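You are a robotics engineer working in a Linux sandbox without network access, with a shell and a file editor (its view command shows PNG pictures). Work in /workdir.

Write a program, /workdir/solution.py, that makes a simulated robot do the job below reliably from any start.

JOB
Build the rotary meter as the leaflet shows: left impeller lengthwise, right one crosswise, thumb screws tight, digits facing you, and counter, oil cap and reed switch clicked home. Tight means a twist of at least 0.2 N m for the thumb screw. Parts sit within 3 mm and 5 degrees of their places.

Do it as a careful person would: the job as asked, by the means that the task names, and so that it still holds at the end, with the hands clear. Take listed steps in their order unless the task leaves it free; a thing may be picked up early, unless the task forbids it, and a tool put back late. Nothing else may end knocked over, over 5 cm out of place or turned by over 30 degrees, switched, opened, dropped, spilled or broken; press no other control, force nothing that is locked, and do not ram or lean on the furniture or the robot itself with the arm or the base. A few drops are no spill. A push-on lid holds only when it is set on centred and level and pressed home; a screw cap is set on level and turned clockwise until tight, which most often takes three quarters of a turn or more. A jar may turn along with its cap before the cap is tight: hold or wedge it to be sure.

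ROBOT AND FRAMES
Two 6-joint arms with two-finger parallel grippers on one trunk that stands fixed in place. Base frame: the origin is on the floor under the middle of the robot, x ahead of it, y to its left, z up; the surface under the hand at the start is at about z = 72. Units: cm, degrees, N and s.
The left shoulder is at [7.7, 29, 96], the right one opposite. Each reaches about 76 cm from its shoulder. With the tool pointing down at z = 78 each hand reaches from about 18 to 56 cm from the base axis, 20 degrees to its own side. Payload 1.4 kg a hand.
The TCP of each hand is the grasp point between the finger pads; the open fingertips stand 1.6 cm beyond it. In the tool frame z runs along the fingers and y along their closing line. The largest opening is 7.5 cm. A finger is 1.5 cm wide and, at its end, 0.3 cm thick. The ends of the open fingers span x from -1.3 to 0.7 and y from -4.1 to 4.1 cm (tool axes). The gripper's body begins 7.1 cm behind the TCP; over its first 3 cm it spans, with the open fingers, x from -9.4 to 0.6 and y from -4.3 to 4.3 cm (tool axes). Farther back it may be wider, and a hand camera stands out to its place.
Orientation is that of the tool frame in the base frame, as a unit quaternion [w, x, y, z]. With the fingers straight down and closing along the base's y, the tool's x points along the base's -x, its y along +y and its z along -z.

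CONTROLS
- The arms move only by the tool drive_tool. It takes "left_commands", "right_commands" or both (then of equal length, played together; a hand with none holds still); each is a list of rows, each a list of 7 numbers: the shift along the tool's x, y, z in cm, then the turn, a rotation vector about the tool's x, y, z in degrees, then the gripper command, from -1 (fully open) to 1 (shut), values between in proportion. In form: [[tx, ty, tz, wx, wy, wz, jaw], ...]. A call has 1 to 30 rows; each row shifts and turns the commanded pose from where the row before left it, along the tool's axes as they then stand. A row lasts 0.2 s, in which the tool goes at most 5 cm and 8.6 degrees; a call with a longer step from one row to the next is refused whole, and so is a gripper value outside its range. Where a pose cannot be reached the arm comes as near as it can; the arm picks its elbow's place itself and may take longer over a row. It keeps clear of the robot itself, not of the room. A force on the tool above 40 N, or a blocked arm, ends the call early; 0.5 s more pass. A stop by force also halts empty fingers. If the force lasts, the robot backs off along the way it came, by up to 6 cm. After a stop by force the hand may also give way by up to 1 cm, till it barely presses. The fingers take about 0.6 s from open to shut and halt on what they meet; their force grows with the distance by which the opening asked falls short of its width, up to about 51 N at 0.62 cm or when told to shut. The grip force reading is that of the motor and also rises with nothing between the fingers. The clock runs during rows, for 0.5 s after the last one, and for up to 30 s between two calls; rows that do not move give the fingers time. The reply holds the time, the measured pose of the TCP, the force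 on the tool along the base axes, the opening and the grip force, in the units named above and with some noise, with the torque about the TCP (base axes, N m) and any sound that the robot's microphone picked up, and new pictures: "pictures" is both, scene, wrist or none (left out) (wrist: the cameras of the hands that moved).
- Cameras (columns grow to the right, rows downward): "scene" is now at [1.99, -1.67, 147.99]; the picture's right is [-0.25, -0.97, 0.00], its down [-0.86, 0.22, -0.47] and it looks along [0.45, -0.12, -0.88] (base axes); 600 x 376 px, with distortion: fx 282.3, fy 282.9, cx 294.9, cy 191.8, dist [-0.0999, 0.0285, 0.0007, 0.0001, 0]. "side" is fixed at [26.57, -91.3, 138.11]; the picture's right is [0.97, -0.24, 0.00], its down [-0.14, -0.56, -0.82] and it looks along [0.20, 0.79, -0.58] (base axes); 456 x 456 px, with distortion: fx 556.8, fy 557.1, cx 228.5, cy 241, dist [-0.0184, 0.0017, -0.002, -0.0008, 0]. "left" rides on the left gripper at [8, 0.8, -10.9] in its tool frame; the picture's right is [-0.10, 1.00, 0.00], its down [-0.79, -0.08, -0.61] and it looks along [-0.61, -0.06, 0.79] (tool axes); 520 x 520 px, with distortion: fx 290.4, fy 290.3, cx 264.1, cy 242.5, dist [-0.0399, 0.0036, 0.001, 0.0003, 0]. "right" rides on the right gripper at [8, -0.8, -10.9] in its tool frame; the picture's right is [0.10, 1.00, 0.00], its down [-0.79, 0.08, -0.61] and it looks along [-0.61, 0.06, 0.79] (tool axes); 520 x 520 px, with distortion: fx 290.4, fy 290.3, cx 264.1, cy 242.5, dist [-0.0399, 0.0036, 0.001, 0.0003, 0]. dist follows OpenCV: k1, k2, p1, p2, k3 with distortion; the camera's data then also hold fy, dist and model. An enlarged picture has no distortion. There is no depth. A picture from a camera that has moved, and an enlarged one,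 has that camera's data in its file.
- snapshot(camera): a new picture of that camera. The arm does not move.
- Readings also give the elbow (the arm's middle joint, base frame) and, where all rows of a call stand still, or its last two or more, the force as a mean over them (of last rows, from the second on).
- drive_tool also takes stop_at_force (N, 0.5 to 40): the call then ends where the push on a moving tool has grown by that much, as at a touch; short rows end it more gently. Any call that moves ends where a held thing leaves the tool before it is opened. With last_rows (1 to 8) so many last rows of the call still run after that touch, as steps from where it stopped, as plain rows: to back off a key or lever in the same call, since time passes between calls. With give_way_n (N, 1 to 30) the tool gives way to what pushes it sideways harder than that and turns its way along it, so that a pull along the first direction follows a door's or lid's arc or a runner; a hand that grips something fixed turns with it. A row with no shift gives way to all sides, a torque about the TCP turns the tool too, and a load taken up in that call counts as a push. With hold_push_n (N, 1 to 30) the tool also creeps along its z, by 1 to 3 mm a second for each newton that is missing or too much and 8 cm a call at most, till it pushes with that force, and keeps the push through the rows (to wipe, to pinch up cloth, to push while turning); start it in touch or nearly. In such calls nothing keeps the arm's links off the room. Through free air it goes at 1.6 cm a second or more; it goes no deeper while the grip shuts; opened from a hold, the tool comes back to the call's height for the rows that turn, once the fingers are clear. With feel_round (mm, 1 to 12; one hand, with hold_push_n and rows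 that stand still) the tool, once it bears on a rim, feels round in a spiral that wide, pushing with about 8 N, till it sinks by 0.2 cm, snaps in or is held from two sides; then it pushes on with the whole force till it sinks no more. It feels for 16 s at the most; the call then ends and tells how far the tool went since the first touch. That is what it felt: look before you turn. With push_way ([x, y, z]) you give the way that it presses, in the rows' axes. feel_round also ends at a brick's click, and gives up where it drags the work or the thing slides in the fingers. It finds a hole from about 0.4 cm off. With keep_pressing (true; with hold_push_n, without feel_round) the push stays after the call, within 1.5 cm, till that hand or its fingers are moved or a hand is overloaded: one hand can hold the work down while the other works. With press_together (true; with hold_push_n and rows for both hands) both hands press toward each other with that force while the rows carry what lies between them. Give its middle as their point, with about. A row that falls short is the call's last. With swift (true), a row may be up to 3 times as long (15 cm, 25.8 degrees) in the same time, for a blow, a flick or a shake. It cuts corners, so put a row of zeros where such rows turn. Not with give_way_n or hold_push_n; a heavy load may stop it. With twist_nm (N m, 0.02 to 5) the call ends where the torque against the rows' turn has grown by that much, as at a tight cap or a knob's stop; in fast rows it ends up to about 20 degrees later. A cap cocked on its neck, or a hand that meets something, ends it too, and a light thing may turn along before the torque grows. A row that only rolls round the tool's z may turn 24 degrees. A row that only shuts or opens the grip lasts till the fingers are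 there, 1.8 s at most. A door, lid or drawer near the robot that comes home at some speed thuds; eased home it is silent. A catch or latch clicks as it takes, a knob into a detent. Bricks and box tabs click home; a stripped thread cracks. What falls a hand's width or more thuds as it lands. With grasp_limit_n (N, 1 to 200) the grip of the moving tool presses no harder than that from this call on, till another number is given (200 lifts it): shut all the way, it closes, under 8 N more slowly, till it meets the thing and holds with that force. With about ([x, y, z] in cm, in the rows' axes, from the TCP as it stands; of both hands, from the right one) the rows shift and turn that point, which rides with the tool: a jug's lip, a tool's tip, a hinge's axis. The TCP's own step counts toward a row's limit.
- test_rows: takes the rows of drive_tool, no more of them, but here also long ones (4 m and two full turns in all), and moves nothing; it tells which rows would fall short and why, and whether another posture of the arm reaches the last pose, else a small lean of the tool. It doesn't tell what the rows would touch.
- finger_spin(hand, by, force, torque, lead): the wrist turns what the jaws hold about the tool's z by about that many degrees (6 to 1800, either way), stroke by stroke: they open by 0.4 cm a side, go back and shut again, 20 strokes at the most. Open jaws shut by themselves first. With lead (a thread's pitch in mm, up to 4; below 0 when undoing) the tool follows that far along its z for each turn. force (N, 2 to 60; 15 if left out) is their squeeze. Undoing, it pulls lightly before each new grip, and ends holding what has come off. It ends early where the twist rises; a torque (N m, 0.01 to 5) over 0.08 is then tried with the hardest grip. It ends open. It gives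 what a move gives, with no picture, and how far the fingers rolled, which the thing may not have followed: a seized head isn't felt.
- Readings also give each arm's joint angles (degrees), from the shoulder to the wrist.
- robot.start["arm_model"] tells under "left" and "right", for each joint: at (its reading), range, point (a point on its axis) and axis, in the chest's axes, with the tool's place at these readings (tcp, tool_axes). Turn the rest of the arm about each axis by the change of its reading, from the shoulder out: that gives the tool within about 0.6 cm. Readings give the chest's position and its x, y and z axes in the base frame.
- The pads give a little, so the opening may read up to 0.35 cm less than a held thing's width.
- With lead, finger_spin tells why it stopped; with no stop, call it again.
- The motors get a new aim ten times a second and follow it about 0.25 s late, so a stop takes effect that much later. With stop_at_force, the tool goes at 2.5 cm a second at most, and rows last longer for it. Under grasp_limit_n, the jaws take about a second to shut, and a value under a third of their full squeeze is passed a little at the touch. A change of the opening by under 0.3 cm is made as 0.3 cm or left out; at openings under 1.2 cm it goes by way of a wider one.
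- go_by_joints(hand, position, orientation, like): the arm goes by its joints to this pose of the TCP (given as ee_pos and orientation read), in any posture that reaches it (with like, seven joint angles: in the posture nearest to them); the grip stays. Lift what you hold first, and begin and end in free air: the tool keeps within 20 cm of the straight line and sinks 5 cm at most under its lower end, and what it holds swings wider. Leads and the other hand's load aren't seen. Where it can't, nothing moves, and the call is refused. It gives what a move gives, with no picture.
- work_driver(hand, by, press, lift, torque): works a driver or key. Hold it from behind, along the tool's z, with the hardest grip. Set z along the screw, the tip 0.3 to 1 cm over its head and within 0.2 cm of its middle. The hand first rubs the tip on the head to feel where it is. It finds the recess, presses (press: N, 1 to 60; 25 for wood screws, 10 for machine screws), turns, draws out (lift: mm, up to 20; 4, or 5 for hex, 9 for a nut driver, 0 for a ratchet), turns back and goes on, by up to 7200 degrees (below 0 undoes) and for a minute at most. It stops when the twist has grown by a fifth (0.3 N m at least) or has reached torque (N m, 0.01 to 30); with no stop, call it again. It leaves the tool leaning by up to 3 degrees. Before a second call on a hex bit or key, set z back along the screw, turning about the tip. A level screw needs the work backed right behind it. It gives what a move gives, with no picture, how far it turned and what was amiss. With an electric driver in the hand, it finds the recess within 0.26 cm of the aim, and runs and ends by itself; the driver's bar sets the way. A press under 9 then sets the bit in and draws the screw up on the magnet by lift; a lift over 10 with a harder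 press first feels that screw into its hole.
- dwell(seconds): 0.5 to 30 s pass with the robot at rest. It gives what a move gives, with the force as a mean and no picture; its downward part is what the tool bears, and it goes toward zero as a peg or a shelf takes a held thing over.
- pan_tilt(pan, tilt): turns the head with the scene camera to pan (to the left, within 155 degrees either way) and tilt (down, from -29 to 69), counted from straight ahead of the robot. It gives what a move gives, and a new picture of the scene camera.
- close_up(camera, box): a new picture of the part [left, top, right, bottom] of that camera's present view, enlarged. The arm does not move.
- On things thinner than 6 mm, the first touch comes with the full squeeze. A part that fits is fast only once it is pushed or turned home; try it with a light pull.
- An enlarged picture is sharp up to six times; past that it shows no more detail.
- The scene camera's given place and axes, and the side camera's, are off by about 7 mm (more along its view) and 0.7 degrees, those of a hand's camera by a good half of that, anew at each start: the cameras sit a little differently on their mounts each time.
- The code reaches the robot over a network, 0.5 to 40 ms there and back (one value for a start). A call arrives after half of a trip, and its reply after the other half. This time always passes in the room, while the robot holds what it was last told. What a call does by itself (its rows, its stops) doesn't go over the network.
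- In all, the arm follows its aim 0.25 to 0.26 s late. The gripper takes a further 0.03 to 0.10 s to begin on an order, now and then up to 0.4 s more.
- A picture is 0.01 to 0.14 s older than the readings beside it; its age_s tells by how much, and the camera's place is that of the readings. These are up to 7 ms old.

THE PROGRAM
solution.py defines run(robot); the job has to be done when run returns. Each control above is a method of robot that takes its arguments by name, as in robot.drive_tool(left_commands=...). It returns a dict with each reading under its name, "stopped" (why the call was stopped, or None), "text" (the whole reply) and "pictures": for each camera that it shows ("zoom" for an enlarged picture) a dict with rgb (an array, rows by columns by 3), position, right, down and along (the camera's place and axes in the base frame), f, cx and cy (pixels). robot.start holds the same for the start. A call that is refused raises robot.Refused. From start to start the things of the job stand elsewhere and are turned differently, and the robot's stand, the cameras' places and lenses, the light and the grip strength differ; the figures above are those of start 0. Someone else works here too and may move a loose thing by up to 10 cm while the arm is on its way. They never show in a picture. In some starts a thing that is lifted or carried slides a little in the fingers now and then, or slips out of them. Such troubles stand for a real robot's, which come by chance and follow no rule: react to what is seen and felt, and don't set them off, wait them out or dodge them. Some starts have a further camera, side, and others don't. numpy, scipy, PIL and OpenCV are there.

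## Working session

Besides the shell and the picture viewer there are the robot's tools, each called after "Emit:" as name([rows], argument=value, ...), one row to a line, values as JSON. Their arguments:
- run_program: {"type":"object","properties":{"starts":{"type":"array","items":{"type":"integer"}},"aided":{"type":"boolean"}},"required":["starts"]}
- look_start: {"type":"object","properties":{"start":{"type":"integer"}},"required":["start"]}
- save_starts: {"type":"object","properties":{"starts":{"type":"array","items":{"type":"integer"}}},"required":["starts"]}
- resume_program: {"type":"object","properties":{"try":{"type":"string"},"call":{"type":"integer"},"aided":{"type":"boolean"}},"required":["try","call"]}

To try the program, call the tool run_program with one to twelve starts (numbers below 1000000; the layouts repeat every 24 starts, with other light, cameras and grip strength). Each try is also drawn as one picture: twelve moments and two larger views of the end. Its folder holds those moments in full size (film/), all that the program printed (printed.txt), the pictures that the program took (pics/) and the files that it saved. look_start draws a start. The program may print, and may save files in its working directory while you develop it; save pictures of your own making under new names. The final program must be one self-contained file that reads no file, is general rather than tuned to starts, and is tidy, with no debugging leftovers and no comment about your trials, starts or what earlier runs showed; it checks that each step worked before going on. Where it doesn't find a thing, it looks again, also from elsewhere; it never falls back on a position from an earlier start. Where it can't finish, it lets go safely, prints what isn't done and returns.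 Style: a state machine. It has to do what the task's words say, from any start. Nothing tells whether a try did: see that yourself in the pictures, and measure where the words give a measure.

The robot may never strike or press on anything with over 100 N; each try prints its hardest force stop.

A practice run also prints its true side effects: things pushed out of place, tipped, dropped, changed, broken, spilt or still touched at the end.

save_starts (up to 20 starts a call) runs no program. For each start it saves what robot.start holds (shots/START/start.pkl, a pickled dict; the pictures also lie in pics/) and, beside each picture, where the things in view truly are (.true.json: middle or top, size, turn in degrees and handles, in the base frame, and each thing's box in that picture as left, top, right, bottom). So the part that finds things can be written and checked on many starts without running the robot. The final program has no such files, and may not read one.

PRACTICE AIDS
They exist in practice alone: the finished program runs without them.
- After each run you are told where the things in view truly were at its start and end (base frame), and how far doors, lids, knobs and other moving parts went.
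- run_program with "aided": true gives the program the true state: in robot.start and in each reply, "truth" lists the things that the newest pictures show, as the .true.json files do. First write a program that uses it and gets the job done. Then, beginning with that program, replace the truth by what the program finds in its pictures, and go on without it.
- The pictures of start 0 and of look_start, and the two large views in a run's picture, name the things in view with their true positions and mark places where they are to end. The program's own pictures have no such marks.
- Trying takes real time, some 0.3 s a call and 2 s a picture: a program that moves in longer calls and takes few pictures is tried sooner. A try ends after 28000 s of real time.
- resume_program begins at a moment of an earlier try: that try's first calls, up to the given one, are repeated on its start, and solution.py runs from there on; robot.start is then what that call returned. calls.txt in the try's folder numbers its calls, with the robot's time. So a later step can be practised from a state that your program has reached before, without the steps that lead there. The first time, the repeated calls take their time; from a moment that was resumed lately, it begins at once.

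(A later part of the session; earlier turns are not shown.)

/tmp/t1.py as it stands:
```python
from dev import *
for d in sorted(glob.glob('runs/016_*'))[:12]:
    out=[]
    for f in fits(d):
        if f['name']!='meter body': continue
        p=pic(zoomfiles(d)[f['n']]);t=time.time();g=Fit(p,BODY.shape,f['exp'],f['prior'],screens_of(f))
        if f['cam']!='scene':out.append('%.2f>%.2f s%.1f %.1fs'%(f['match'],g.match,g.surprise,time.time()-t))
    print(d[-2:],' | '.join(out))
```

```bash
cd /workdir && cat src/g_arm.py src/j_transfer.py src/k_job.py
```

```text
# ---------------------------------------------------------------------------
# Driving an arm whose soft joints trail their aims by a band of friction
# ---------------------------------------------------------------------------

class Mishap(Exception):
    """A step did not work as it should."""


def eased(count):
    """Shares of a way, from just after 0 to 1, with a soft start and end."""
    return (1 - np.cos(np.linspace(0, np.pi, int(count) + 2)[1:])) / 2


def between(start, end, shares):
    gap = gap_between(start, end)
    return np.array([pose(start[:3, 3] + share * gap[:3], nudge(share * gap)[:3, :3] @ start[:3, :3])
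                     for share in shares])


class Arm:
    """q holds the joints as the motors read them; joints and pose are where they are believed to be."""

    HALF_BAND = np.array([0.5, 1.97, 0.85, 1.11, 1.25, 0.88]) * DEG
    SAG = np.array([0.0, -0.36, -0.15, -0.18, 0.0, 0.0]) * DEG
    LEARNING = np.array([0.3, 0.25, 0.2, 0.6, 0.6, 0.6])
    USUAL_POSTURE = np.array([0, 33, 104, 43, 0, 0]) * DEG
    USUAL_REACH, BAND_PER_REACH, FLEX = 46.6, 0.016, 0.07
    BACKLASH = np.array([0.06, 0, 0, 0, 0.06, 0.05]) * DEG
    STIFFNESS = np.array([8000, 8000, 8000, 1000, 1000, 1000])       # N cm per radian
    PLAY = np.diag((np.array([0.1, 0.12, 0.15, 0.2, 0.15, 0.2]) * DEG) ** 2)
    ROW_SHIFT, ROW_TURN, MOST_ROWS = 4.9, 8.4 * DEG, 30

    def __init__(self, robot, side, belief):
        self.robot, self.side, self.belief = robot, side, belief
        self.linkage = Linkage(robot.start, side)
        self.reply = robot.start
        self.q = self.aim = self._read_joints()
        self.parking = np.array([-70 * self.linkage.mirror, -18, 110, 70, 0, 0]) * DEG
        self.forward = np.zeros(6, int)     # the way that each joint went last
        self.learned = np.zeros((2, 6))     # what each joint lags beyond the usual, backward and forward
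        self.jaw = -1.0
        self.held = None
        self.adrift = self.heard_click = False
        self.offsets, self.play = np.zeros(6), np.zeros(6)
        ways = np.linalg.inv(self.linkage.jacobian(self.USUAL_POSTURE))
        self.offset_slot = belief.add(ways @ doubt(0.4, 3) @ ways.T + 9 * self.PLAY, self.offsets.__iadd__)
        self.play_slot = belief.add(self.PLAY, self.play.__iadd__)
        mount = inverse(self.linkage.tool(self.q)) @ stated_camera(robot.start["pictures"][side])
        self.camera = Camera(robot, side, belief, mount, doubt((0.35, 0.35, 0.45), 0.4), self)
        self.fingers = Thing(belief, Kind("fingers", fingers_shape(WIDEST)))
        self.fingers.put(np.eye(4), doubt(0.01, 0.05), self)

    def reading(self, name):
        return self.reply[f"{self.side}_{name}"]

    def _read_joints(self):
        """The joint readings, refined by the finer reading of the tool's position."""
        q = self.linkage.from_reading(self.reading("joint angles"))
        rows = self.linkage.jacobian(q)[:3]
        miss = self.reading("ee_pos") - self.linkage.tool(q)[:3, 3]
        return q + rows.T @ np.linalg.solve(rows @ rows.T + 400 * np.eye(3), miss)

    @property
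    def width(self):
        return self.reading("width")

    @property
    def joints(self):
        slack = self.FLEX * (self.aim - self.q - self.SAG) + self.BACKLASH * (2 * self.forward - 1)
        return self.q + self.offsets + self.play - slack

    @property
    def pose(self):
        return self.linkage.tool(self.joints)

    def jacobian(self):
        rows = np.zeros((6, len(self.belief.covariance)))
        rows[:, self.offset_slot] = rows[:, self.play_slot] = self.linkage.jacobian(
            self.joints, inverse(self.pose)[:3, 3])
        return rows

    def margin(self, tools):
        """How far the joints, and their readings, stay from the ends of their ranges at some tool poses."""
        q = self.linkage.joints(tools)
        return np.minimum(self.linkage.margin(q), self.linkage.margin(q - self.offsets) + 2 * DEG)

    def _half_band(self, q):
        reach = length(self.linkage.frames(q)[4][:2, 3] - self.linkage.base[:2])
        return self.HALF_BAND * [1, 1 + self.BAND_PER_REACH * (reach - self.USUAL_REACH), 1, 1, 1, 1]

    def _strain(self, q, point, forces):
        """By how much the aims must lead the joints for a point of the tool to exert a force."""
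        return forces @ self.linkage.jacobian(q, point)[:3] / self.STIFFNESS

    def _sag(self, q):
        return self.SAG + self._strain(q, PINCH, UP * (self.held.kind.weight if self.held else 0))

    def note(self, reply):
        self.reply, before = reply, self.q
        self.q = self._read_joints()
        kept = np.exp(-np.sqrt(max(abs(self.q - before).max() - 0.1 * DEG, 0) / (40 * DEG)))
        self.belief.reset(self.play_slot, self.PLAY, kept)
        self.play *= kept
        self.learned *= np.sqrt(kept)
        self.fingers.shape = fingers_shape(self.width)
        self.heard_click |= bool(re.search("heard:.*(snap|click)", reply["text"]))

    def send(self, aims, **options):
        """Commands a row of joint aims."""
        aims = np.clip(aims, self.linkage.LOW - self.linkage.BEYOND, self.linkage.HIGH + self.linkage.BEYOND)
        places = [self.linkage.tool(self.aim)]
        for goal in self.linkage.tool(aims):
            gap = gap_between(places[-1], goal)
            parts = 1 + int(max(length(gap[:3]) / self.ROW_SHIFT, length(gap[3:]) / self.ROW_TURN))
            places.extend(between(places[-1], goal, np.arange(1, parts + 1) / parts))
        steps = [step_of(inverse(a) @ b) for a, b in zip(places, places[1:])]
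        rows = [np.r_[step[:3], step[3:] / DEG, self.jaw].tolist() for step in steps]
        self.adrift = True
        for first in range(0, len(rows), self.MOST_ROWS):
            commands = {f"{self.side}_commands": rows[first:first + self.MOST_ROWS]}
            self.note(self.robot.drive_tool(**commands, **options))
            if self.reply["stopped"]:
                self.aim = self.q
                raise Mishap(f"the {self.side} arm was stopped: {self.reply['stopped']}")
        self.aim, self.adrift = aims[-1], False

    def anchor(self):
        """Makes sure of the commanded pose, which a stopped call leaves unknown."""
        self.aim = np.clip(self.q + self._sag(self.q), self.linkage.LOW, self.linkage.HIGH)
        tool = self.linkage.tool(self.aim)
        quaternion = np.roll(Rotation.from_matrix(tool[:3, :3]).as_quat(), 1)
        self.note(self.robot.go_by_joints(hand=self.side, position=tool[:3, 3].tolist(),
                                          orientation=quaternion.tolist(), like=list(self.reading("joint angles"))))
        self.adrift = False

    def follow(self, path, rest=2, free=True):
        """Takes the joints along a path, each led by its lag.

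        In free air the lags are then learned anew and taken off, so that no joint creeps on.
        """
        start, reached, aim, aims = self.q, self.joints, self.aim, []
        joints, asked = np.arange(6), np.zeros(6, bool)
        for goal in path:
            moves = abs(goal - reached) > 0.06 * DEG
            self.forward = np.where(moves, goal > reached, self.forward)
            way, sag = 2 * self.forward - 1, self._sag(goal)
            lag = sag + way * self._half_band(goal) + self.learned[self.forward, joints]
            aim = np.where(moves, goal - self.offsets - self.play + lag + way * self.BACKLASH, aim)
            reached, asked = np.where(moves, goal, reached), asked | moves
            aims.append(aim)
        meant = np.where(asked, aim - lag, start)
        self.send(aims + [aim] * rest + [meant + sag] * free)
        if free and rest:
            gains = self.LEARNING * asked * np.where(abs(meant - start) < 8 * DEG, 1, 0.3)
            self.learned[self.forward, joints] += gains * np.clip(meant - self.q, -0.6 * DEG, 0.6 * DEG)
            self.learned = np.clip(self.learned, -0.7 * DEG, 0.7 * DEG)

    def ease(self, *goals, pace=0.9, **options):
        """Makes a short move through some joint positions, at so many degrees a row."""
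        stops = [self.joints, *goals]
        self.follow([a + share * (b - a) for a, b in zip(stops, stops[1:])
                     for share in eased(1 + abs(b - a).max() / (pace * DEG))], **options)

    def press(self, force, point, shake=0.0):
        """Pushes down with a point of the tool, with so many newtons; shake pushes round sideways too."""
        angles = np.linspace(0, 4 * np.pi, 16)
        shares = np.r_[0.2, 0.4, 0.6, 0.8, np.ones(len(angles) * bool(shake) + 3)]
        forces = -force * np.outer(shares, UP)
        if shake:
            forces[4:-3, :2] = shake * np.c_[np.cos(angles), np.sin(angles)]
        strain, band = self._strain(self.joints, point, forces), self._half_band(self.q)
        self.send(self.q + self._sag(self.q) + strain + band * np.tanh(strain / (0.5 * band)))

    def relax(self, rows=2):
        self.send(np.linspace(self.aim, self.q + self._sag(self.q), rows + 1)[1:])

    def open_to(self, width):
        """Sets the opening that the next rows will ask for."""
        self.jaw = float(1 - 2 * np.clip(width / WIDEST, 0, 1))

    def work_fingers(self, width):
        self.open_to(width)
        self.send([self.q + self._sag(self.q)] * 5)


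class Descent:
    """Short moves of a point of the tool along the plumb line over its goal.

    Swing and elbow break loose with a jerk. They are set once, and the rest is left to the shoulder and
    the wrist. goal is a function that gives the tool's pose at the goal, as it is believed at the time.
    """

    def __init__(self, arm, goal, point, roll=False):
        self.arm, self.goal, self.point = arm, goal, point
        self.fine = [1, 3, 4, 5] if roll else [1, 3, 4]

    def _miss(self, q, height=0.0):
        return gap_between(self.arm.linkage.tool(q) @ pose(self.point),
                           shift(z=height) @ self.goal() @ pose(self.point))

    def _solve(self, q, height, used):
        q = np.array(q)
        weights = np.r_[1, 1, 1, np.multiply((1, 1, 2), 5 in used)]
        for _ in range(4):
            rows = weights[:, None] * self.arm.linkage.jacobian(q, self.point)[:, used]
            q[used] += np.linalg.lstsq(rows, weights * self._miss(q, height), rcond=None)[0]
        return q

    @property
    def height(self):
        return -self._miss(self.arm.joints)[2]

    def ideal(self, height, level=0.0):
        """Joints at a height, with swing and elbow as they should be at a level."""
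        return self._solve(self.arm.linkage.joints(shift(z=level) @ self.goal()), height, self.fine)

    def plumb(self, height):
        """Joints at a height, with swing and elbow as they are."""
        return self._solve(self.arm.joints, height, self.fine)

    def dipped(self, height):
        """Joints at a height that is reached by the shoulder alone."""
        return self._solve(self.arm.joints, height, [1])

    def square(self, height, level, degrees):
        """Sets swing and elbow, at a height, so that the tool will be turned right at a level."""
        for _ in range(3):
            miss = self._miss(self.plumb(level))[3:] / DEG
            if length(miss[:2]) < degrees and abs(miss[2]) < 4 * degrees:
                break
            self.arm.ease(self.ideal(height, level))

    def line_up(self, level, above, look, tolerance):
        """Goes so far above a level that the shoulder alone will take the point down onto the line there."""
        self.arm.ease(self._solve(self.plumb(level), level + above, [1]))
        for count in range(3):
            look()
            if not self.trim(level, tolerance * (1 + 0.3 * count)):
                break

    def trim(self, level, tolerance):
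        """Corrects the lining up by the wrist. Tells whether that was needed."""
        for count in range(6):
            wanted, now = self.plumb(level), self.arm.joints
            if length(self._miss(self.dipped(level), level)[:3]) < tolerance and abs(wanted[5] - now[5]) < 0.6 * DEG:
                return count > 0
            wanted[1] = now[1]
            self.arm.follow([wanted])
        return True


# ---------------------------------------------------------------------------
# One hand takes one part and sets it at one place
# ---------------------------------------------------------------------------

class Transfer:
    HOPS = ((0, 0), (0, 0), (0.17, 0), (-0.17, 0), (0, 0.17), (0, -0.17))     # where to try when a part won't go in

    def __init__(self, scene, plan):
        self.scene, self.plan = scene, plan
        self.arm, self.part, self.place = plan.arm, plan.part, plan.place
        self.opening = WIDEST
        self.hop = (0, 0)

    @property
    def holding(self):
        return -0.45 < self.arm.width - self.plan.width < 0.45 and self.arm.width > 0.15

    @property
    def seat(self):
        return self.scene.meter.pose @ self.place.frame @ self.plan.spin

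    def _tool_at_part(self):
        return off_the_table(self.part.pose @ self.plan.grasp, Hand(self.opening))

    def _tool_at_place(self):
        return shift(*self.hop) @ self.seat @ inverse(self.part.frame)

    def _descent(self, goal, point):
        exact = self.part.kind.folds or abs(self.plan.grasp[2, 2]) < 0.8
        return Descent(self.arm, goal, point, roll=bool(exact))

    def _setting(self, level=0.0):
        return self._descent(self._tool_at_place, apply(self.part.frame, level * UP))

    def _overhang(self, tool):
        """By how much the part rises over the fingertips."""
        return self.part.corners[:, 2].max() - apply(tool, Hand(self.opening).tips)[:, 2].min()

    def approach(self):
        """Hovers over the part. Tells whether it shows there."""
        arm, part = self.arm, self.part
        self.scene.make_way_for(arm)
        self.opening = self.scene.clutter(part).opening(part.pose @ self.plan.grasp, self.plan.width)
        arm.open_to(self.plan.width + 2.5)
        descent = self._descent(self._tool_at_part, PINCH)
        self.scene.travel(arm, descent.ideal(self._overhang(self._tool_at_part()) + 2.2))
        return self.scene.look_at(arm, part, 1.8, doubt((0.6, 0.6, 0.05), (1, 1, 8), part.pose[:3, :3]))

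    def surround(self):
        """Lowers the open fingers to both sides of the part."""
        arm, part = self.arm, self.part
        descent, top = self._descent(self._tool_at_part, PINCH), self._overhang(self._tool_at_part())

        def look():
            if not self.scene.look_at(arm, part, 0.8):
                raise Mishap(f"the {part.kind.name} is no longer where it was")

        arm.open_to(self.opening)
        descent.square(top + 1.7, 0, 1.5)
        if top > 1.3:
            descent.line_up(top - 0.3, 0.8, look, 0.17)
        descent.line_up(0, 0.5 if top > 1.3 else top + 0.5, look, 0.1)
        for _ in range(3):
            if descent.height > 0.1:
                arm.ease(descent.dipped(0))
        if descent.height > 0.35:
            raise Mishap(f"the fingers do not get down to the {part.kind.name}")

    def grip(self):
        arm, part = self.arm, self.part
        arm.work_fingers(0)
        if not self.holding:
            arm.work_fingers(self.opening)
            raise Mishap(f"the fingers missed the {part.kind.name}")
        part.hand_to(arm)
        part.built, arm.held = False, part
        part.frame[1, 3] -= apply(part.frame @ self.plan.grasp, PINCH)[1]
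        part.loosen(self._slip(1))

    def _slip(self, size):
        """By how much the part may shift and turn about the point where it is pinched."""
        change = adjoint(inverse(self.part.frame) @ pose(PINCH))
        return size ** 2 * change @ doubt((0.06, 0.06, 0.06), (1.5, 2, 2)) @ change.T

    def _look_at_held(self, slip=4):
        if not self.holding or not self.scene.look_at(self.arm, self.part, 0.7, self._slip(slip)):
            raise Mishap(f"the {self.part.kind.name} is not in the fingers as it was")

    def lift(self):
        start = self.arm.pose
        self.arm.ease(self._descent(lambda: start, self.part.frame[:3, 3]).plumb(2.5), pace=0.6)
        self._look_at_held()

    def carry(self):
        place = self.place
        self.hop = (0, 0)
        self.scene.travel(self.arm, self._setting().ideal(place.entry + self._lead() + 2, place.entry / 2))
        self.part.loosen(self._slip(0.3))
        self._look_at_held()
        self._look_at_place()

    def _lead(self):
        """By how much the part's foot is ahead of the level of it that threads in first."""
        return self.place.gates[0][1] if self.place.gates else 0.0

    def _look_at_place(self):
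        if self.place in LEAFLET_STEPS and not self.scene.look_at_meter(self.arm.camera):
            raise Mishap("the hand's camera does not see the meter")
        if self.place.name == "rack":
            self.scene.look_at(self.arm, self.scene.rack)

    def insert(self):
        place, arm = self.place, self.arm
        self._setting().square(place.entry + self._lead() + 1.6, 0.6 * place.entry, 1.0)
        for height, level in place.gates:
            self._thread(height, level)
        descent = self._setting()
        if not place.clicks:
            for _ in range(3):
                if descent.height > place.drop + 0.15:
                    arm.ease(descent.plumb(place.drop or -0.2), pace=0.45, free=False)
                if place.push and descent.height > place.drop + place.leeway:
                    arm.press(place.push, descent.point, 2)
                if descent.height < place.drop + place.leeway:
                    return
            raise Mishap(f"the {place.kind.name} sticks {descent.height:.1f} cm above its place")

    def _thread(self, height, level):
        """Gets a level of the part through the gate at a height."""
        place, arm = self.place, self.arm
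        for self.hop in self.HOPS:
            descent = self._setting(level)
            descent.line_up(height, 0.7, self._look_at_both, 0.07)
            arm.heard_click = False
            arm.ease(descent.dipped(height), descent.plumb(height - 0.8), free=False)
            if descent.height > height - 0.3:
                arm.press(3 if place.push else 1.5, descent.point, 2 if place.push else 0)
            if descent.height < height - 0.3:
                return
            arm.ease(descent.dipped(height + 1.2))
        raise Mishap(f"the {place.kind.name} does not go in")

    def _look_at_both(self):
        self._look_at_held(2)
        self._look_at_place()

    def press_home(self):
        place, arm, descent = self.place, self.arm, self._setting()
        for force in (10, 15, 22, 30) if place.clicks else (place.push,):
            if force and not place.drop and not (place.clicks and arm.heard_click):
                arm.press(force, descent.point)
        arm.relax()
        if place.clicks and not arm.heard_click:
            raise Mishap(f"the {place.kind.name} does not click home")

    def release(self):
        arm, part = self.arm, self.part
        self.opening = max(self.scene.clutter().opening(arm.pose, self.plan.width), 1.5)
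        part.put(self.place.frame @ self.plan.spin, doubt((0.05, 0.05, 0.15), (1.5, 1.5, 3)), self.scene.meter)
        arm.held = None
        arm.work_fingers(self.opening)
        self.withdraw()

    def withdraw(self):
        start = self.arm.pose
        self.arm.ease(self._descent(lambda: start, PINCH).plumb(max(self._overhang(start), 0) + 1.2))

    def is_seated(self):
        scene, part = self.scene, self.part
        self._look_at_place()
        if not scene.look_at(self.arm, part, 1.2, doubt((0.15, 0.15, 0.6), (3, 3, 6))):
            part.found = False
            return False
        gap = gap_between(self.seat, part.pose)
        return length(gap[:3]) < 0.27 and length(gap[3:5]) < 4.5 * DEG and (not part.kind.folds or abs(gap[5]) < 4 * DEG)


# ---------------------------------------------------------------------------
# The job, as a state machine
# ---------------------------------------------------------------------------

State = enum.Enum("State", "FIND_METER SURVEY CALIBRATE CHOOSE SEARCH APPROACH GRASP LIFT CARRY INSERT PRESS "
                           "RELEASE CHECK TIGHTEN RECOVER GIVE_UP FINISH DONE")


class Job:
    """Each state is a method of the same name, which returns the next state."""

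    MOST_SETBACKS = 6       # for each step of the leaflet

    def __init__(self, robot):
        self.robot, self.scene = robot, Scene(robot)
        self.steps = list(LEAFLET_STEPS)
        self.setbacks = 0
        self.transfer = None

    def run(self, state=State.FIND_METER):
        while state is not State.DONE:
            try:
                state = getattr(self, state.name.lower())()
            except (Mishap, self.robot.Refused) as mishap:
                state = self._set_back(mishap, State.RECOVER) if state is not State.GIVE_UP else State.DONE
        if self.steps:
            print("Not done:", ", ".join(place.name for place in self.steps))

    def _set_back(self, reason, state):
        print(f"Setback: {reason}")
        self.setbacks += 1
        return state if self.setbacks < self.MOST_SETBACKS else State.GIVE_UP

    def _step_done(self):
        self.steps.pop(0)
        self.setbacks = 0
        return State.CHOOSE if self.steps else State.FINISH

    def find_meter(self):
        for arm in self.scene.arms:
            self.scene.park(arm)
            arm.anchor()
        return State.SURVEY if self.scene.find_meter() else State.GIVE_UP

    def survey(self):
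        self.scene.survey()
        return State.CALIBRATE

    def calibrate(self):
        for arm in self.scene.arms:
            self.scene.calibrate(arm)
        return State.CHOOSE

    def choose(self):
        scene, place = self.scene, self.steps[0]
        parts = [part for part in scene.things() if part.kind is place.kind and not part.built]
        if not parts:
            return State.SEARCH
        plan = cheapest([Planner(scene.arms, scene.clutter(part), scene.meter.pose, part).plan(place) for part in parts])
        if not np.isfinite(plan.cost):
            return self._set_back(f"no hand gets at the {place.kind.name}", State.SURVEY)
        self.transfer = Transfer(scene, plan)
        return State.APPROACH

    def search(self):
        scene, kind = self.scene, self.steps[0].kind
        part = scene.missing(kind)[0]
        for spot in (apply(part.frame, kind.shape.middle), (0, 9), (-21, 14)):
            if not part.found:
                scene.search_by_hand(kind, spot)
        return State.CHOOSE if part.found else self._set_back(f"the {kind.name} is not to be seen", State.SURVEY)

    def approach(self):
        part = self.transfer.part
        before = part.pose
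        if not self.transfer.approach():
            part.found = False
            return self._set_back(f"the {part.kind.name} is not where it was seen", State.SEARCH)
        gap = gap_between(before, part.pose)
        return State.GRASP if length(gap[:3]) < 0.8 and length(gap[3:]) < 8 * DEG else State.CHOOSE

    def grasp(self):
        self.transfer.surround()
        self.transfer.grip()
        return State.LIFT

    def lift(self):
        self.transfer.lift()
        return State.CARRY

    def carry(self):
        self.transfer.carry()
        return State.INSERT

    def insert(self):
        self.transfer.insert()
        return State.PRESS

    def press(self):
        self.transfer.press_home()
        return State.RELEASE

    def release(self):
        self.transfer.release()
        return State.CHECK

    def check(self):
        place, part = self.transfer.place, self.transfer.part
        seated = self.transfer.is_seated()
        if place is not self.steps[0]:
            return State.CHOOSE
        if not seated:
            return self._set_back(f"the {place.name} does not sit right", State.CHOOSE)
        part.built = True
        return State.TIGHTEN if part.kind is SCREW else self._step_done()

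    def tighten(self):
        return self._step_done()

    def recover(self):
        for arm in self.scene.arms:
            if arm.adrift:
                arm.anchor()
        transfer = self.transfer
        if transfer and transfer.arm.held:
            if transfer.holding:
                return State.LIFT
            transfer.part.hand_to(self.scene.meter)
            transfer.part.found, transfer.arm.held = False, None
            return State.SURVEY
        return State.CALIBRATE

    def give_up(self):
        return State.DONE

    def finish(self):
        for arm in self.scene.arms:
            self.scene.park(arm)
        return State.DONE


def run(robot):
    Job(robot).run()
```

```bash
cd /workdir && cat src/i_scene.py src/f_belief.py exp/hooks.py exp/t1.py
```

```text
# ---------------------------------------------------------------------------
# The scene: finding things, keeping track of them, and moving among them
# ---------------------------------------------------------------------------

BENCH = Patch((-1, 2, 0), (38, 25))
LARGEST_FIRST = (COVER, PLATE, COUNTER, IMPELLER, GEAR, BEARING, MAGNET, CAP, REED, SCREW, DOWEL)


class Scene:
    """Everything on the table is kept in the frame of the meter's body."""

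    LEAST_MATCH, MOST_SURPRISE, SURE_SCORE = 0.4, 7.0, 4.0

    def __init__(self, robot):
        self.belief = Belief()
        self.arms = [Arm(robot, side, self.belief) for side in ("left", "right")]
        self.head = Head(robot, self.belief)
        self.meter, self.rack, self.neighbours, self.leaflet = (
            Thing(self.belief, kind) for kind in (BODY, RACK, NEIGHBOURS, LEAFLET))
        self.parts = [Thing(self.belief, place.kind) for place in LEAFLET_STEPS]
        self.calibrated = []
        self.mistaken = []      # kinds and frames that a closer look did not bear out

    def things(self, *left_out):
        every = (self.meter, self.rack, self.neighbours, self.leaflet, *self.parts)
        return [thing for thing in every if thing.found and thing not in left_out]

    def missing(self, kind):
        return [part for part in self.parts if part.kind is kind and not part.found]

    def landmarks(self):
        """The two uppermost large pieces of the meter."""
        return [self.meter, *(part for part in self.parts if part.built and part.kind.folds == 1)][-2:]

    def clutter(self, *left_out):
        things = self.things(*left_out, *(arm.held for arm in self.arms))
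        return Clutter(np.vstack([np.zeros((0, 3))] + [apply(thing.pose, thing.shape.skin) for thing in things]))

    # Looking at what is known

    def _screens(self, camera, *left_out):
        view = inverse(camera.pose)
        return [(thing.shape, view @ thing.pose) for thing in self.things() + [arm.fingers for arm in self.arms]
                if thing not in left_out]

    def _fit(self, camera, picture, thing, prior):
        expected = inverse(camera.pose) @ thing.pose
        screens = screens_before(thing.shape, expected, self._screens(camera, thing))
        return Fit(picture, thing.shape, expected, prior, screens, thing.kind.spins)

    def match(self, camera, picture, thing, slack=None):
        """Learns from how a thing shows in a picture; slack is by how much it may have moved unnoticed."""
        rows = thing.jacobian_from(camera)
        sight = thing.shape.middle - apply(inverse(thing.pose), camera.pose[:3, 3])
        prior = rows @ self.belief.covariance @ rows.T + doubt(0.012, 0.15)
        prior[:3, :3] += np.outer(sight, sight) * (0.003 + 0.01 / thing.shape.radius) ** 2
        fit = self._fit(camera, picture, thing, prior)
        if slack is not None:
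            wide = self._fit(camera, picture, thing, prior + slack)
            if wide.match > self.LEAST_MATCH and wide.merit > fit.merit + 0.06:
                thing.loosen(slack)
                fit, prior = wide, prior + slack
        if fit.match < self.LEAST_MATCH or fit.surprise > self.MOST_SURPRISE:
            return False
        self.belief.learn(rows, prior, step_of(inverse(fit.expected) @ fit.frame), fit.information)
        return True

    def look_at(self, arm, thing, margin=0.6, slack=None):
        return self.match(arm.camera, arm.camera.picture_of(thing.corners, margin), thing, slack)

    def look_at_meter(self, camera, margin=0.6):
        """Tells whether the meter shows where it should."""
        landmarks = self.landmarks()
        picture = camera.picture_of(np.vstack([thing.corners for thing in landmarks]), margin)
        return any([self.match(camera, picture, thing) for thing in landmarks])

    # Finding what is not

    def find_meter(self):
        camera = self.head.camera
        picture = Picture(camera.enlarged(camera.size / 2, 1.8))
        table = Patch((48, 0, TABLE), (28, 60), yaws=range(-170, 0, 10))
        for find in Search(picture, inverse(camera.pose), BODY).finds(table)[:3]:
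            self.meter.put(find.frame, doubt((1, 1, 0.1), (0.05, 0.05, 2)))
            self.head.turn_to(self.meter.middle)
            if self.look_at_meter(camera, 3):
                for fixture in (self.rack, self.neighbours):
                    fixture.put(np.eye(4), doubt(0.02, 0.02), self.meter)
                self.meter.found = self.rack.found = self.neighbours.found = True
                break
        return self.meter.found

    def survey(self):
        """Looks for all loose things anew, with the head's camera."""
        for arm in self.arms:
            self.park(arm)
        for part in self.parts:
            part.found = part.built
        camera = self.head.camera
        picture = camera.mosaic_of(apply(self.meter.pose, BENCH.corners), 5)
        self.match(camera, picture, self.meter)
        behind = Patch((12, 20, 0), (18, 12), yaws=range(-20, 21, 10))
        for find in Search(picture, inverse(camera.pose) @ self.meter.pose, FIGURE).finds(behind)[:1]:
            self.leaflet.put(find.frame, doubt(0.3, 1), self.meter)
            self.leaflet.found = True
        self._search(camera, picture, LARGEST_FIRST, BENCH)

    def search_by_hand(self, kind, spot):
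        """Looks for a kind of part round a spot, with the camera of the nearest hand that gets there."""
        patch = Patch((*spot[:2], 0), (13, 13))
        target = apply(self.meter.pose, patch.middle)
        for arm in sorted(self.arms, key=lambda arm: length(arm.linkage.base - target)):
            arm.open_to(WIDEST)
            if self._face(arm, target):
                picture = arm.camera.mosaic_of(apply(self.meter.pose, patch.corners), 1.85)
                for thing in self.landmarks():
                    self.match(arm.camera, picture, thing)
                self._search(arm.camera, picture, [kind], patch)
                return

    def _search(self, camera, picture, kinds, area):
        """Takes the sure finds at once, and the weaker ones where nothing else has claimed the room."""
        view = inverse(camera.pose) @ self.meter.pose
        weaker = []
        for kind in kinds:
            patches = [Patch(hole, (0.7, 0.7), (IN_HOLE,)) for hole in kind.holes]
            patches += [Patch(level.middle, level.reach, kind.rests) for level in (area, *self._ledges())]
            for patch in patches:
                if self.missing(kind) and area.holds(np.array(patch.middle), max(patch.reach)):
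                    search = Search(picture, view, kind, self._screens(camera))
                    for find in search.finds(patch, functools.partial(self._has_room, kind)):
                        if find.score > self.SURE_SCORE or find.rest is IN_HOLE:
                            self._take_in(kind, find)
                        else:
                            weaker.append((kind, find))
        for kind, find in sorted(weaker, key=lambda pair: -pair[1].score):
            self._take_in(kind, find)

    def _ledges(self):
        """The top of the rack, and that of the meter as far as it is built."""
        top = {BODY: BODY_TOP, PLATE: PLATE_TOP}.get(self.landmarks()[-1].kind, COVER_TOP)
        return Patch((*RACK.shape.middle[:2], RACK_TOP), (8, 9.5)), Patch((0, 0, top), (6.5, 3))

    def _has_room(self, kind, find):
        middle = apply(find.frame, kind.shape.middle)
        if any(kind is other and length(apply(frame, kind.shape.middle) - middle) < 0.7 and find.score < self.SURE_SCORE
               for other, frame in self.mistaken):
            return False
        core = apply(self.meter.pose @ find.frame, kind.shape.core)
        return not any(thing.shape.contains(apply(inverse(thing.pose), core)).mean() > 0.04
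                       for thing in self.things(self.rack if find.rest is IN_HOLE else None)
                       if length(thing.middle - core.mean(0)) < thing.shape.radius + 2 * kind.shape.radius)

    def _take_in(self, kind, find):
        for part in self.missing(kind)[:1]:
            if self._has_room(kind, find):
                part.put(find.frame, find.rest.covariance(0.4, 4), self.meter)
                part.found = True

    # Moving among them

    def travel(self, arm, joints, **options):
        arm.follow(self.clutter().route(arm, joints), **options)

    def park(self, arm):
        if abs(arm.joints - arm.parking).max() > 8 * DEG:
            self.travel(arm, arm.parking, rest=0)

    def make_way_for(self, arm):
        for other in self.arms:
            if other is not arm:
                self.park(other)

    def calibrate(self, arm):
        """Learns, from two views of the meter, how an arm and its camera differ from their readings."""
        if arm not in self.calibrated:
            arm.open_to(4)
            views = (self._face(arm, self.meter.middle, yaw * DEG) and self._take_bearings(arm)
                     for yaw in (-40, 40, 0, 20, -20))
            if len(list(itertools.islice(filter(None, views), 2))) < 2:
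                raise Mishap(f"the {arm.side} hand's camera does not see the meter")
            self.calibrated.append(arm)

    def _take_bearings(self, arm):
        tips = apply(arm.pose, arm.fingers.shape.edges[:, 0])
        self.match(arm.camera, arm.camera.picture_of(tips, 0.5), arm.fingers)
        return self.look_at_meter(arm.camera, 3)

    def _face(self, arm, target, yaw=0.0):
        """Brings a hand to where its camera sees a point past the fingertips, if it can."""
        away = target - arm.linkage.base
        facing = pose(target) @ turn("z", np.arctan2(away[1], away[0]))
        tools = np.array([facing @ turn("y", -pitch * DEG) @ turn("z", yaw) @ DOWN @ shift(z=-distance)
                          for distance in (15, 19, 24, 30) for pitch in range(15, 50, 5)])
        good = (arm.margin(tools) > 5 * DEG) & (np.minimum(*self.clutter().clearances(tools, Hand(WIDEST))) > 5)
        if good.any():
            self.make_way_for(arm)
            self.travel(arm, arm.linkage.joints(tools[good][0]))
        return good.any()


# ---------------------------------------------------------------------------
# What is believed about arms, cameras and things: one Kalman filter over a tree of frames
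# ---------------------------------------------------------------------------

def adjoint(frame):
    """Carries a small shift and turn from a frame's own axes to the outer ones."""
    result = np.zeros((6, 6))
    result[:3, :3] = result[3:, 3:] = frame[:3, :3]
    result[:3, 3:] = np.cross(frame[:3, 3], frame[:3, :3].T).T
    return result


def doubt(shifts, degrees, axes=np.eye(3)):
    """A covariance from standard deviations of shift and turn along the rows of axes."""
    rows = np.kron(np.eye(2), axes) * np.r_[np.broadcast_to(shifts, 3), np.broadcast_to(degrees, 3) * DEG][:, None]
    return rows.T @ rows


class Belief:
    def __init__(self):
        self.covariance = np.zeros((0, 0))
        self.corrections = []

    def add(self, covariance, correct):
        """Takes in six more unknowns; correct is called with each change of them."""
        size = len(self.covariance)
        self.covariance = block_diag(self.covariance, covariance)
        self.corrections.append(correct)
        return slice(size, size + 6)

    def reset(self, slot, covariance, kept=0.0):
        self.covariance[slot] *= kept
        self.covariance[:, slot] *= kept
        self.covariance[slot, slot] += (1 - kept ** 2) * covariance

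    def learn(self, rows, prior, step, information):
        """Updates by a fit that began with the covariance prior and moved by step."""
        spread = self.covariance @ rows.T
        change = spread @ np.linalg.solve(prior, step)
        self.covariance -= spread @ np.linalg.solve(np.eye(6) + information @ prior, information) @ spread.T
        self.covariance = (self.covariance + self.covariance.T) / 2
        for correct, part in zip(self.corrections, change.reshape(-1, 6)):
            correct(part)


class Node:
    """An uncertain frame that rides on a parent: another node, an arm, or with None the robot's base."""

    def __init__(self, belief, frame, covariance, parent=None):
        self.belief, self.frame, self.parent = belief, frame, parent
        self.slot = belief.add(covariance, self._correct)

    def _correct(self, step):
        self.frame = self.frame @ nudge(step)

    @property
    def pose(self):
        return self.parent.pose @ self.frame if self.parent else self.frame

    def jacobian(self):
        rows = self.parent.jacobian() if self.parent else np.zeros((6, len(self.belief.covariance)))
        rows[:, self.slot] += adjoint(self.pose)
        return rows

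    def jacobian_from(self, other):
        """How this frame, as seen from another, moves along its own axes with each unknown."""
        return adjoint(inverse(self.pose)) @ (self.jacobian() - (other.jacobian() if other else 0))

    def put(self, frame, covariance, parent=None):
        self.frame, self.parent = frame, parent
        self.belief.reset(self.slot, covariance)

    def loosen(self, covariance):
        self.belief.covariance[self.slot, self.slot] += covariance

    def hand_to(self, parent):
        """Changes the parent, and keeps the pose and all that is known about it."""
        change = np.eye(len(self.belief.covariance))
        change[self.slot] = self.jacobian_from(parent)
        self.belief.covariance = change @ self.belief.covariance @ change.T
        self.frame, self.parent = (inverse(parent.pose) @ self.pose if parent else self.pose), parent


class Thing(Node):
    def __init__(self, belief, kind):
        super().__init__(belief, np.eye(4), doubt(1, 1))
        self.kind, self.shape = kind, kind.shape
        self.found = self.built = False

    @property
    def middle(self):
        return apply(self.pose, self.shape.middle)

    @property
    def corners(self):
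        return apply(self.pose, self.shape.corners)


class Camera(Node):
    SHARPEST = 6.0

    def __init__(self, robot, name, belief, frame, covariance, parent):
        super().__init__(belief, frame, covariance, parent)
        data = robot.start["pictures"][name]
        self.robot, self.name = robot, name
        self.size = np.array(data["rgb"].shape[1::-1], float)
        self.lens = np.array([[data["f"], 0, data["cx"]], [0, data.get("fy", data["f"]), data["cy"]], [0, 0, 1]])
        self.distortion = np.array(data.get("dist", np.zeros(5)), float)

    def pixels(self, points):
        """Where points of the base frame lie in the camera's full view."""
        seen = apply(inverse(self.pose), points)
        seen[:, 2] = np.maximum(seen[:, 2], length(seen[:, :2]) / 1.6)
        return cv2.projectPoints(seen, np.zeros(3), np.zeros(3), self.lens, self.distortion)[0][:, 0]

    def enlarged(self, middle, zoom):
        half = self.size / 2 / np.clip(zoom, 1.02, self.SHARPEST)
        middle = np.clip(middle, half + 0.5, self.size - 1.5 - half)
        box = np.r_[middle - half, middle + half].tolist()
        return self.robot.close_up(camera=self.name, box=box)["pictures"]["zoom"]

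    def picture_of(self, points, margin):
        """An enlarged picture that just holds some points, with a margin in cm."""
        pixels = np.clip(self.pixels(points), 0, self.size)
        border = margin * self.lens[0, 0] / length(points.mean(0) - self.pose[:3, 3])
        zoom = (self.size / (np.ptp(pixels, axis=0) + 2 * border)).min()
        return Picture(self.enlarged((pixels.min(0) + pixels.max(0)) / 2, zoom))

    def mosaic_of(self, points, zoom):
        """A picture of some points that is put together from enlarged ones."""
        pixels = np.clip(self.pixels(points), 0, self.size)
        stride = 0.93 * self.size / zoom
        counts = np.maximum(np.ceil(np.ptp(pixels, axis=0) / stride), 1)
        grid = itertools.product(*(np.arange(count) - (count - 1) / 2 for count in counts))
        middle = (pixels.min(0) + pixels.max(0)) / 2
        return Picture(stitched([self.enlarged(middle + stride * place, zoom) for place in grid]))


class Head:
    def __init__(self, robot, belief):
        self.robot, self.belief = robot, belief
        self.pose = stated_camera(robot.start["pictures"]["scene"])
        self.camera = Camera(robot, "scene", belief, np.eye(4), doubt((0.5, 0.5, 0.9), 0.5), self)

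    def jacobian(self):
        return np.zeros((6, len(self.belief.covariance)))

    def turn_to(self, point):
        x, y, z = point - self.pose[:3, 3]
        reply = self.robot.pan_tilt(pan=float(np.arctan2(y, x) / DEG),
                                    tilt=float(min(np.arctan2(-z, np.hypot(x, y)) / DEG, 68)))
        self.pose = stated_camera(reply["pictures"]["scene"])


import pickle,time,traceback
OUT=open('out.txt','w',buffering=1);FITS=open('fits.pkl','wb')
np.set_printoptions(precision=2,suppress=True,linewidth=220)
class G_: robot=None;scene=None;B=None;truth={}
def say(*a): print(re.sub(' +',' ',' '.join(map(str,a))).replace('[ ','['),file=OUT)
U_=np.array([1,1,1,DEG,DEG,DEG])
def wrapm(cls,name):
    def deco(f):
        old=getattr(cls,name);setattr(cls,name,lambda self,*a,**k:f(old,self,*a,**k))
    return deco
@wrapm(Scene,'__init__')
def _(old,s,robot): G_.scene=s;old(s,robot)
@wrapm(Scene,'_fit')
def _(old,s,cam,pic,t,prior):
    f=old(s,cam,pic,t,prior);G_.fits.append(f);return f
@wrapm(Scene,'match')
def _(old,s,cam,pic,t,slack=None):
    G_.fits=[];P=t.pose;C=cam.pose;view=inverse(C)
    scr=[(o.kind.name,view@o.pose,o.parent.width if o.kind.name=='fingers' else 0) for o in s.things(t,s.leaflet,s.neighbours)+[a.fingers for a in s.arms if a.fingers is not t] if length(o.middle-t.middle)<20]
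    ok=old(s,cam,pic,t,slack);F=G_.fits;f=F[-1] if F[-1].match>s.LEAST_MATCH and F[-1].merit>F[0].merit+.06 else F[0]
    say('\t#%d %s %s m%.2f n%d s%.1f'%(G_.robot.n,cam.name[0],t.kind.name.split()[-1],f.match,f.count,f.surprise),gap_between(P,C@f.frame)/U_,'WIDE(%.2f)'%F[0].match if f is not F[0] else '','' if ok else 'REJ')
    pickle.dump(dict(n=G_.robot.n,cam=cam.name,name=t.kind.name,exp=f.expected,frame=f.frame,prior=np.linalg.inv(f.stiffness),match=f.match,scr=scr,w=t.parent.width if isinstance(t.parent,Arm) else None),FITS);FITS.flush()
    return ok
def truth_of(t):
    s=G_.scene;c=[x for x in G_.robot.last.get('truth',[]) if x['name']==t.kind.name]
    mine=apply(inverse(s.meter.pose),t.middle)
    if not c or G_.B is None: return 'belief %s'%mine
    x=min(c,key=lambda x:length(apply(inverse(G_.B),x['centre'])-mine))
    return 'TRUE %s foot %.1f yaw %d tilt %d belief %s yaw %.0f tilt %.0f'%(apply(inverse(G_.B),x['centre']).round(1),x['foot_top_z'][0]-72,wrap(x['yaw']-yaw_of(G_.B)/DEG,360),x['tilt'],mine,yaw_of(inverse(s.meter.pose)@t.pose)/DEG,tilt_of(t.pose)/DEG)
@wrapm(Scene,'_take_in')
def _(old,s,kind,find):
    m=s.missing(kind);old(s,kind,find)
    if m and m[0].found: say('FOUND',kind.name,'%.1f'%find.score,truth_of(m[0]))
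@wrapm(Scene,'survey')
def _(old,s):
    old(s);say('MISSING',[p.kind.name for p in s.parts if not p.found],'leaflet',s.leaflet.found)
    pickle.dump((s.meter.pose,[(t.kind.name,inverse(s.meter.pose)@t.pose) for t in s.things()]),open('lay%d.pkl'%G_.robot.n,'wb'))
def begin(robot):
    G_.robot=robot=Log(robot);robot.last=robot.start
    try: G_.B=body_from_truth(robot.start['truth'])
    except Exception: pass
    return robot
def stamp(a=None):
    r=G_.robot.last;return '#%d t%.0f'%(G_.robot.n,G_.t)
G_.t=0
@wrapm(Arm,'note')
def _(old,a,reply):
    old(a,reply);G_.t=reply['t'];extra=[l for l in reply['text'].split('\n') if not l.startswith(('left','right','t:','chest','head p'))]
    if extra: say('\tTEXT',stamp(),extra)
@wrapm(Arm,'press')
def _(old,a,force,point,shake=0.):
    p=apply(a.pose,point);old(a,force,point,shake);say('\tpress',force,shake,stamp(),apply(a.pose,point)-p,'F',a.reading('ft_force'))
@wrapm(Descent,'trim')
def _(old,d,level,tol):
    e=d._miss(d.dipped(level),level);n=G_.robot.n;r=old(d,level,tol)
    say('\ttrim',level,'x%d'%(G_.robot.n-n),e[:2],d._miss(d.dipped(level),level)/U_,'h%.2f'%d.height);return r
@wrapm(Descent,'square')
def _(old,d,h,level,deg):
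    n=G_.robot.n;old(d,h,level,deg)
    if G_.robot.n>n: say('\tsquare x%d'%(G_.robot.n-n),d._miss(d.plumb(level))[3:]/DEG)
@wrapm(Transfer,'__init__')
def _(old,t,scene,p):
    old(t,scene,p);k=p.arm.linkage
    say('PLAN',p.part.kind.name,'->',p.place.name,p.arm.side,'c%.1f w%.2f'%(p.cost,p.width),'pinch',apply(p.grasp,PINCH),'rel%.0f'%(np.arctan2(-p.grasp[2,0],-p.grasp[2,2])/DEG),(k.joints(p.part.pose@p.grasp)/DEG).round(),(k.joints(t.seat@p.grasp)/DEG).round())
@wrapm(Job,'_set_back')
def _(old,j,reason,state): say('SETBACK',stamp(),reason);return old(j,reason,state)
def hook_state(name):
    @wrapm(Job,name)
    def _(old,j):
        c=time.process_time();say(name.upper(),stamp());r=old(j);t=j.transfer
        if name in('lift',): say('\tin hand',step_of(t.part.frame@t.plan.grasp)/U_,'w',t.arm.width,truth_of(t.part))
        if name in('insert','press','check'): say('\t=',t.place.name,gap_between(t.seat,t.part.pose)/U_,truth_of(t.part))
        if time.process_time()-c>8: say('\tcpu %.0f'%(time.process_time()-c))
        return r
for st_ in State:
    if st_ is not State.DONE: hook_state(st_.name.lower())
print_=print
def print(*a,**k):
    if k: print_(*a,**k)
    elif not str(a[0]).startswith('Setback'): say('PRINT',*a)
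def run(robot):
    robot=begin(robot)
    try: Job(robot).run();say('END',stamp(),'cpu %.0f'%time.process_time())
    except Exception: say(traceback.format_exc())
def tighten(j):
    s=j.scene;part=j.transfer.part;seated=s.meter.pose@j.transfer.place.frame@shift(z=-1)
    A=Access(s.arms,s.clutter(part),SCREW,seated,3);W=6
    while True:
        tot=sum(np.roll(A.costs,k,2) for k in range(-W,W+1))/(2*W+1);side,row,col=np.unravel_index(tot.argmin(),tot.shape)
        if not A.check(side,row): break
    part.put(j.transfer.place.frame,doubt((.05,.05,.3),1),s.meter)
    a=s.arms[side];G=A.grasps.frames[row,(col+W)%36];t=Transfer(s,Plan(tot.min(),a,part,G,2.4,j.transfer.place,np.eye(4)))
    t.approach();t.surround()
    def path(angles): return a.linkage.joints(pose(part.pose[:3,3],seated[:3,:3])@turn('z',angles*DEG)@G)
    hot=0
    for i in range(40):
        a.open_to(0);a.send([a.q+a._sag(a.q)]*5,grasp_limit_n=25);w=a.width
        a.follow(path(-20*W*eased(21)),rest=1,free=False);tq=a.reading('wrist_torque');lag=(a.aim-a.q)/DEG;F=a.reading('ft_force')
        say('stroke',i,stamp(),w,'T',tq,'F',F,lag,truth_of(part))
        a.relax();a.work_fingers(4)
        hot=hot+1 if abs(tq[2])>.45 else 0
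        if hot>1: break
        a.follow(path(-20*W*(1-eased(21))))
        part.loosen(doubt((0,0,.05),0));s.look_at(a,part,1);d=t._descent(t._tool_at_part,PINCH);d.trim(0,.2)
        if abs(d.height)>.2: a.ease(d.dipped(0))
    a.send([a.aim],grasp_limit_n=200);t.withdraw()
    return j._step_done()
Job.tighten=tighten
```

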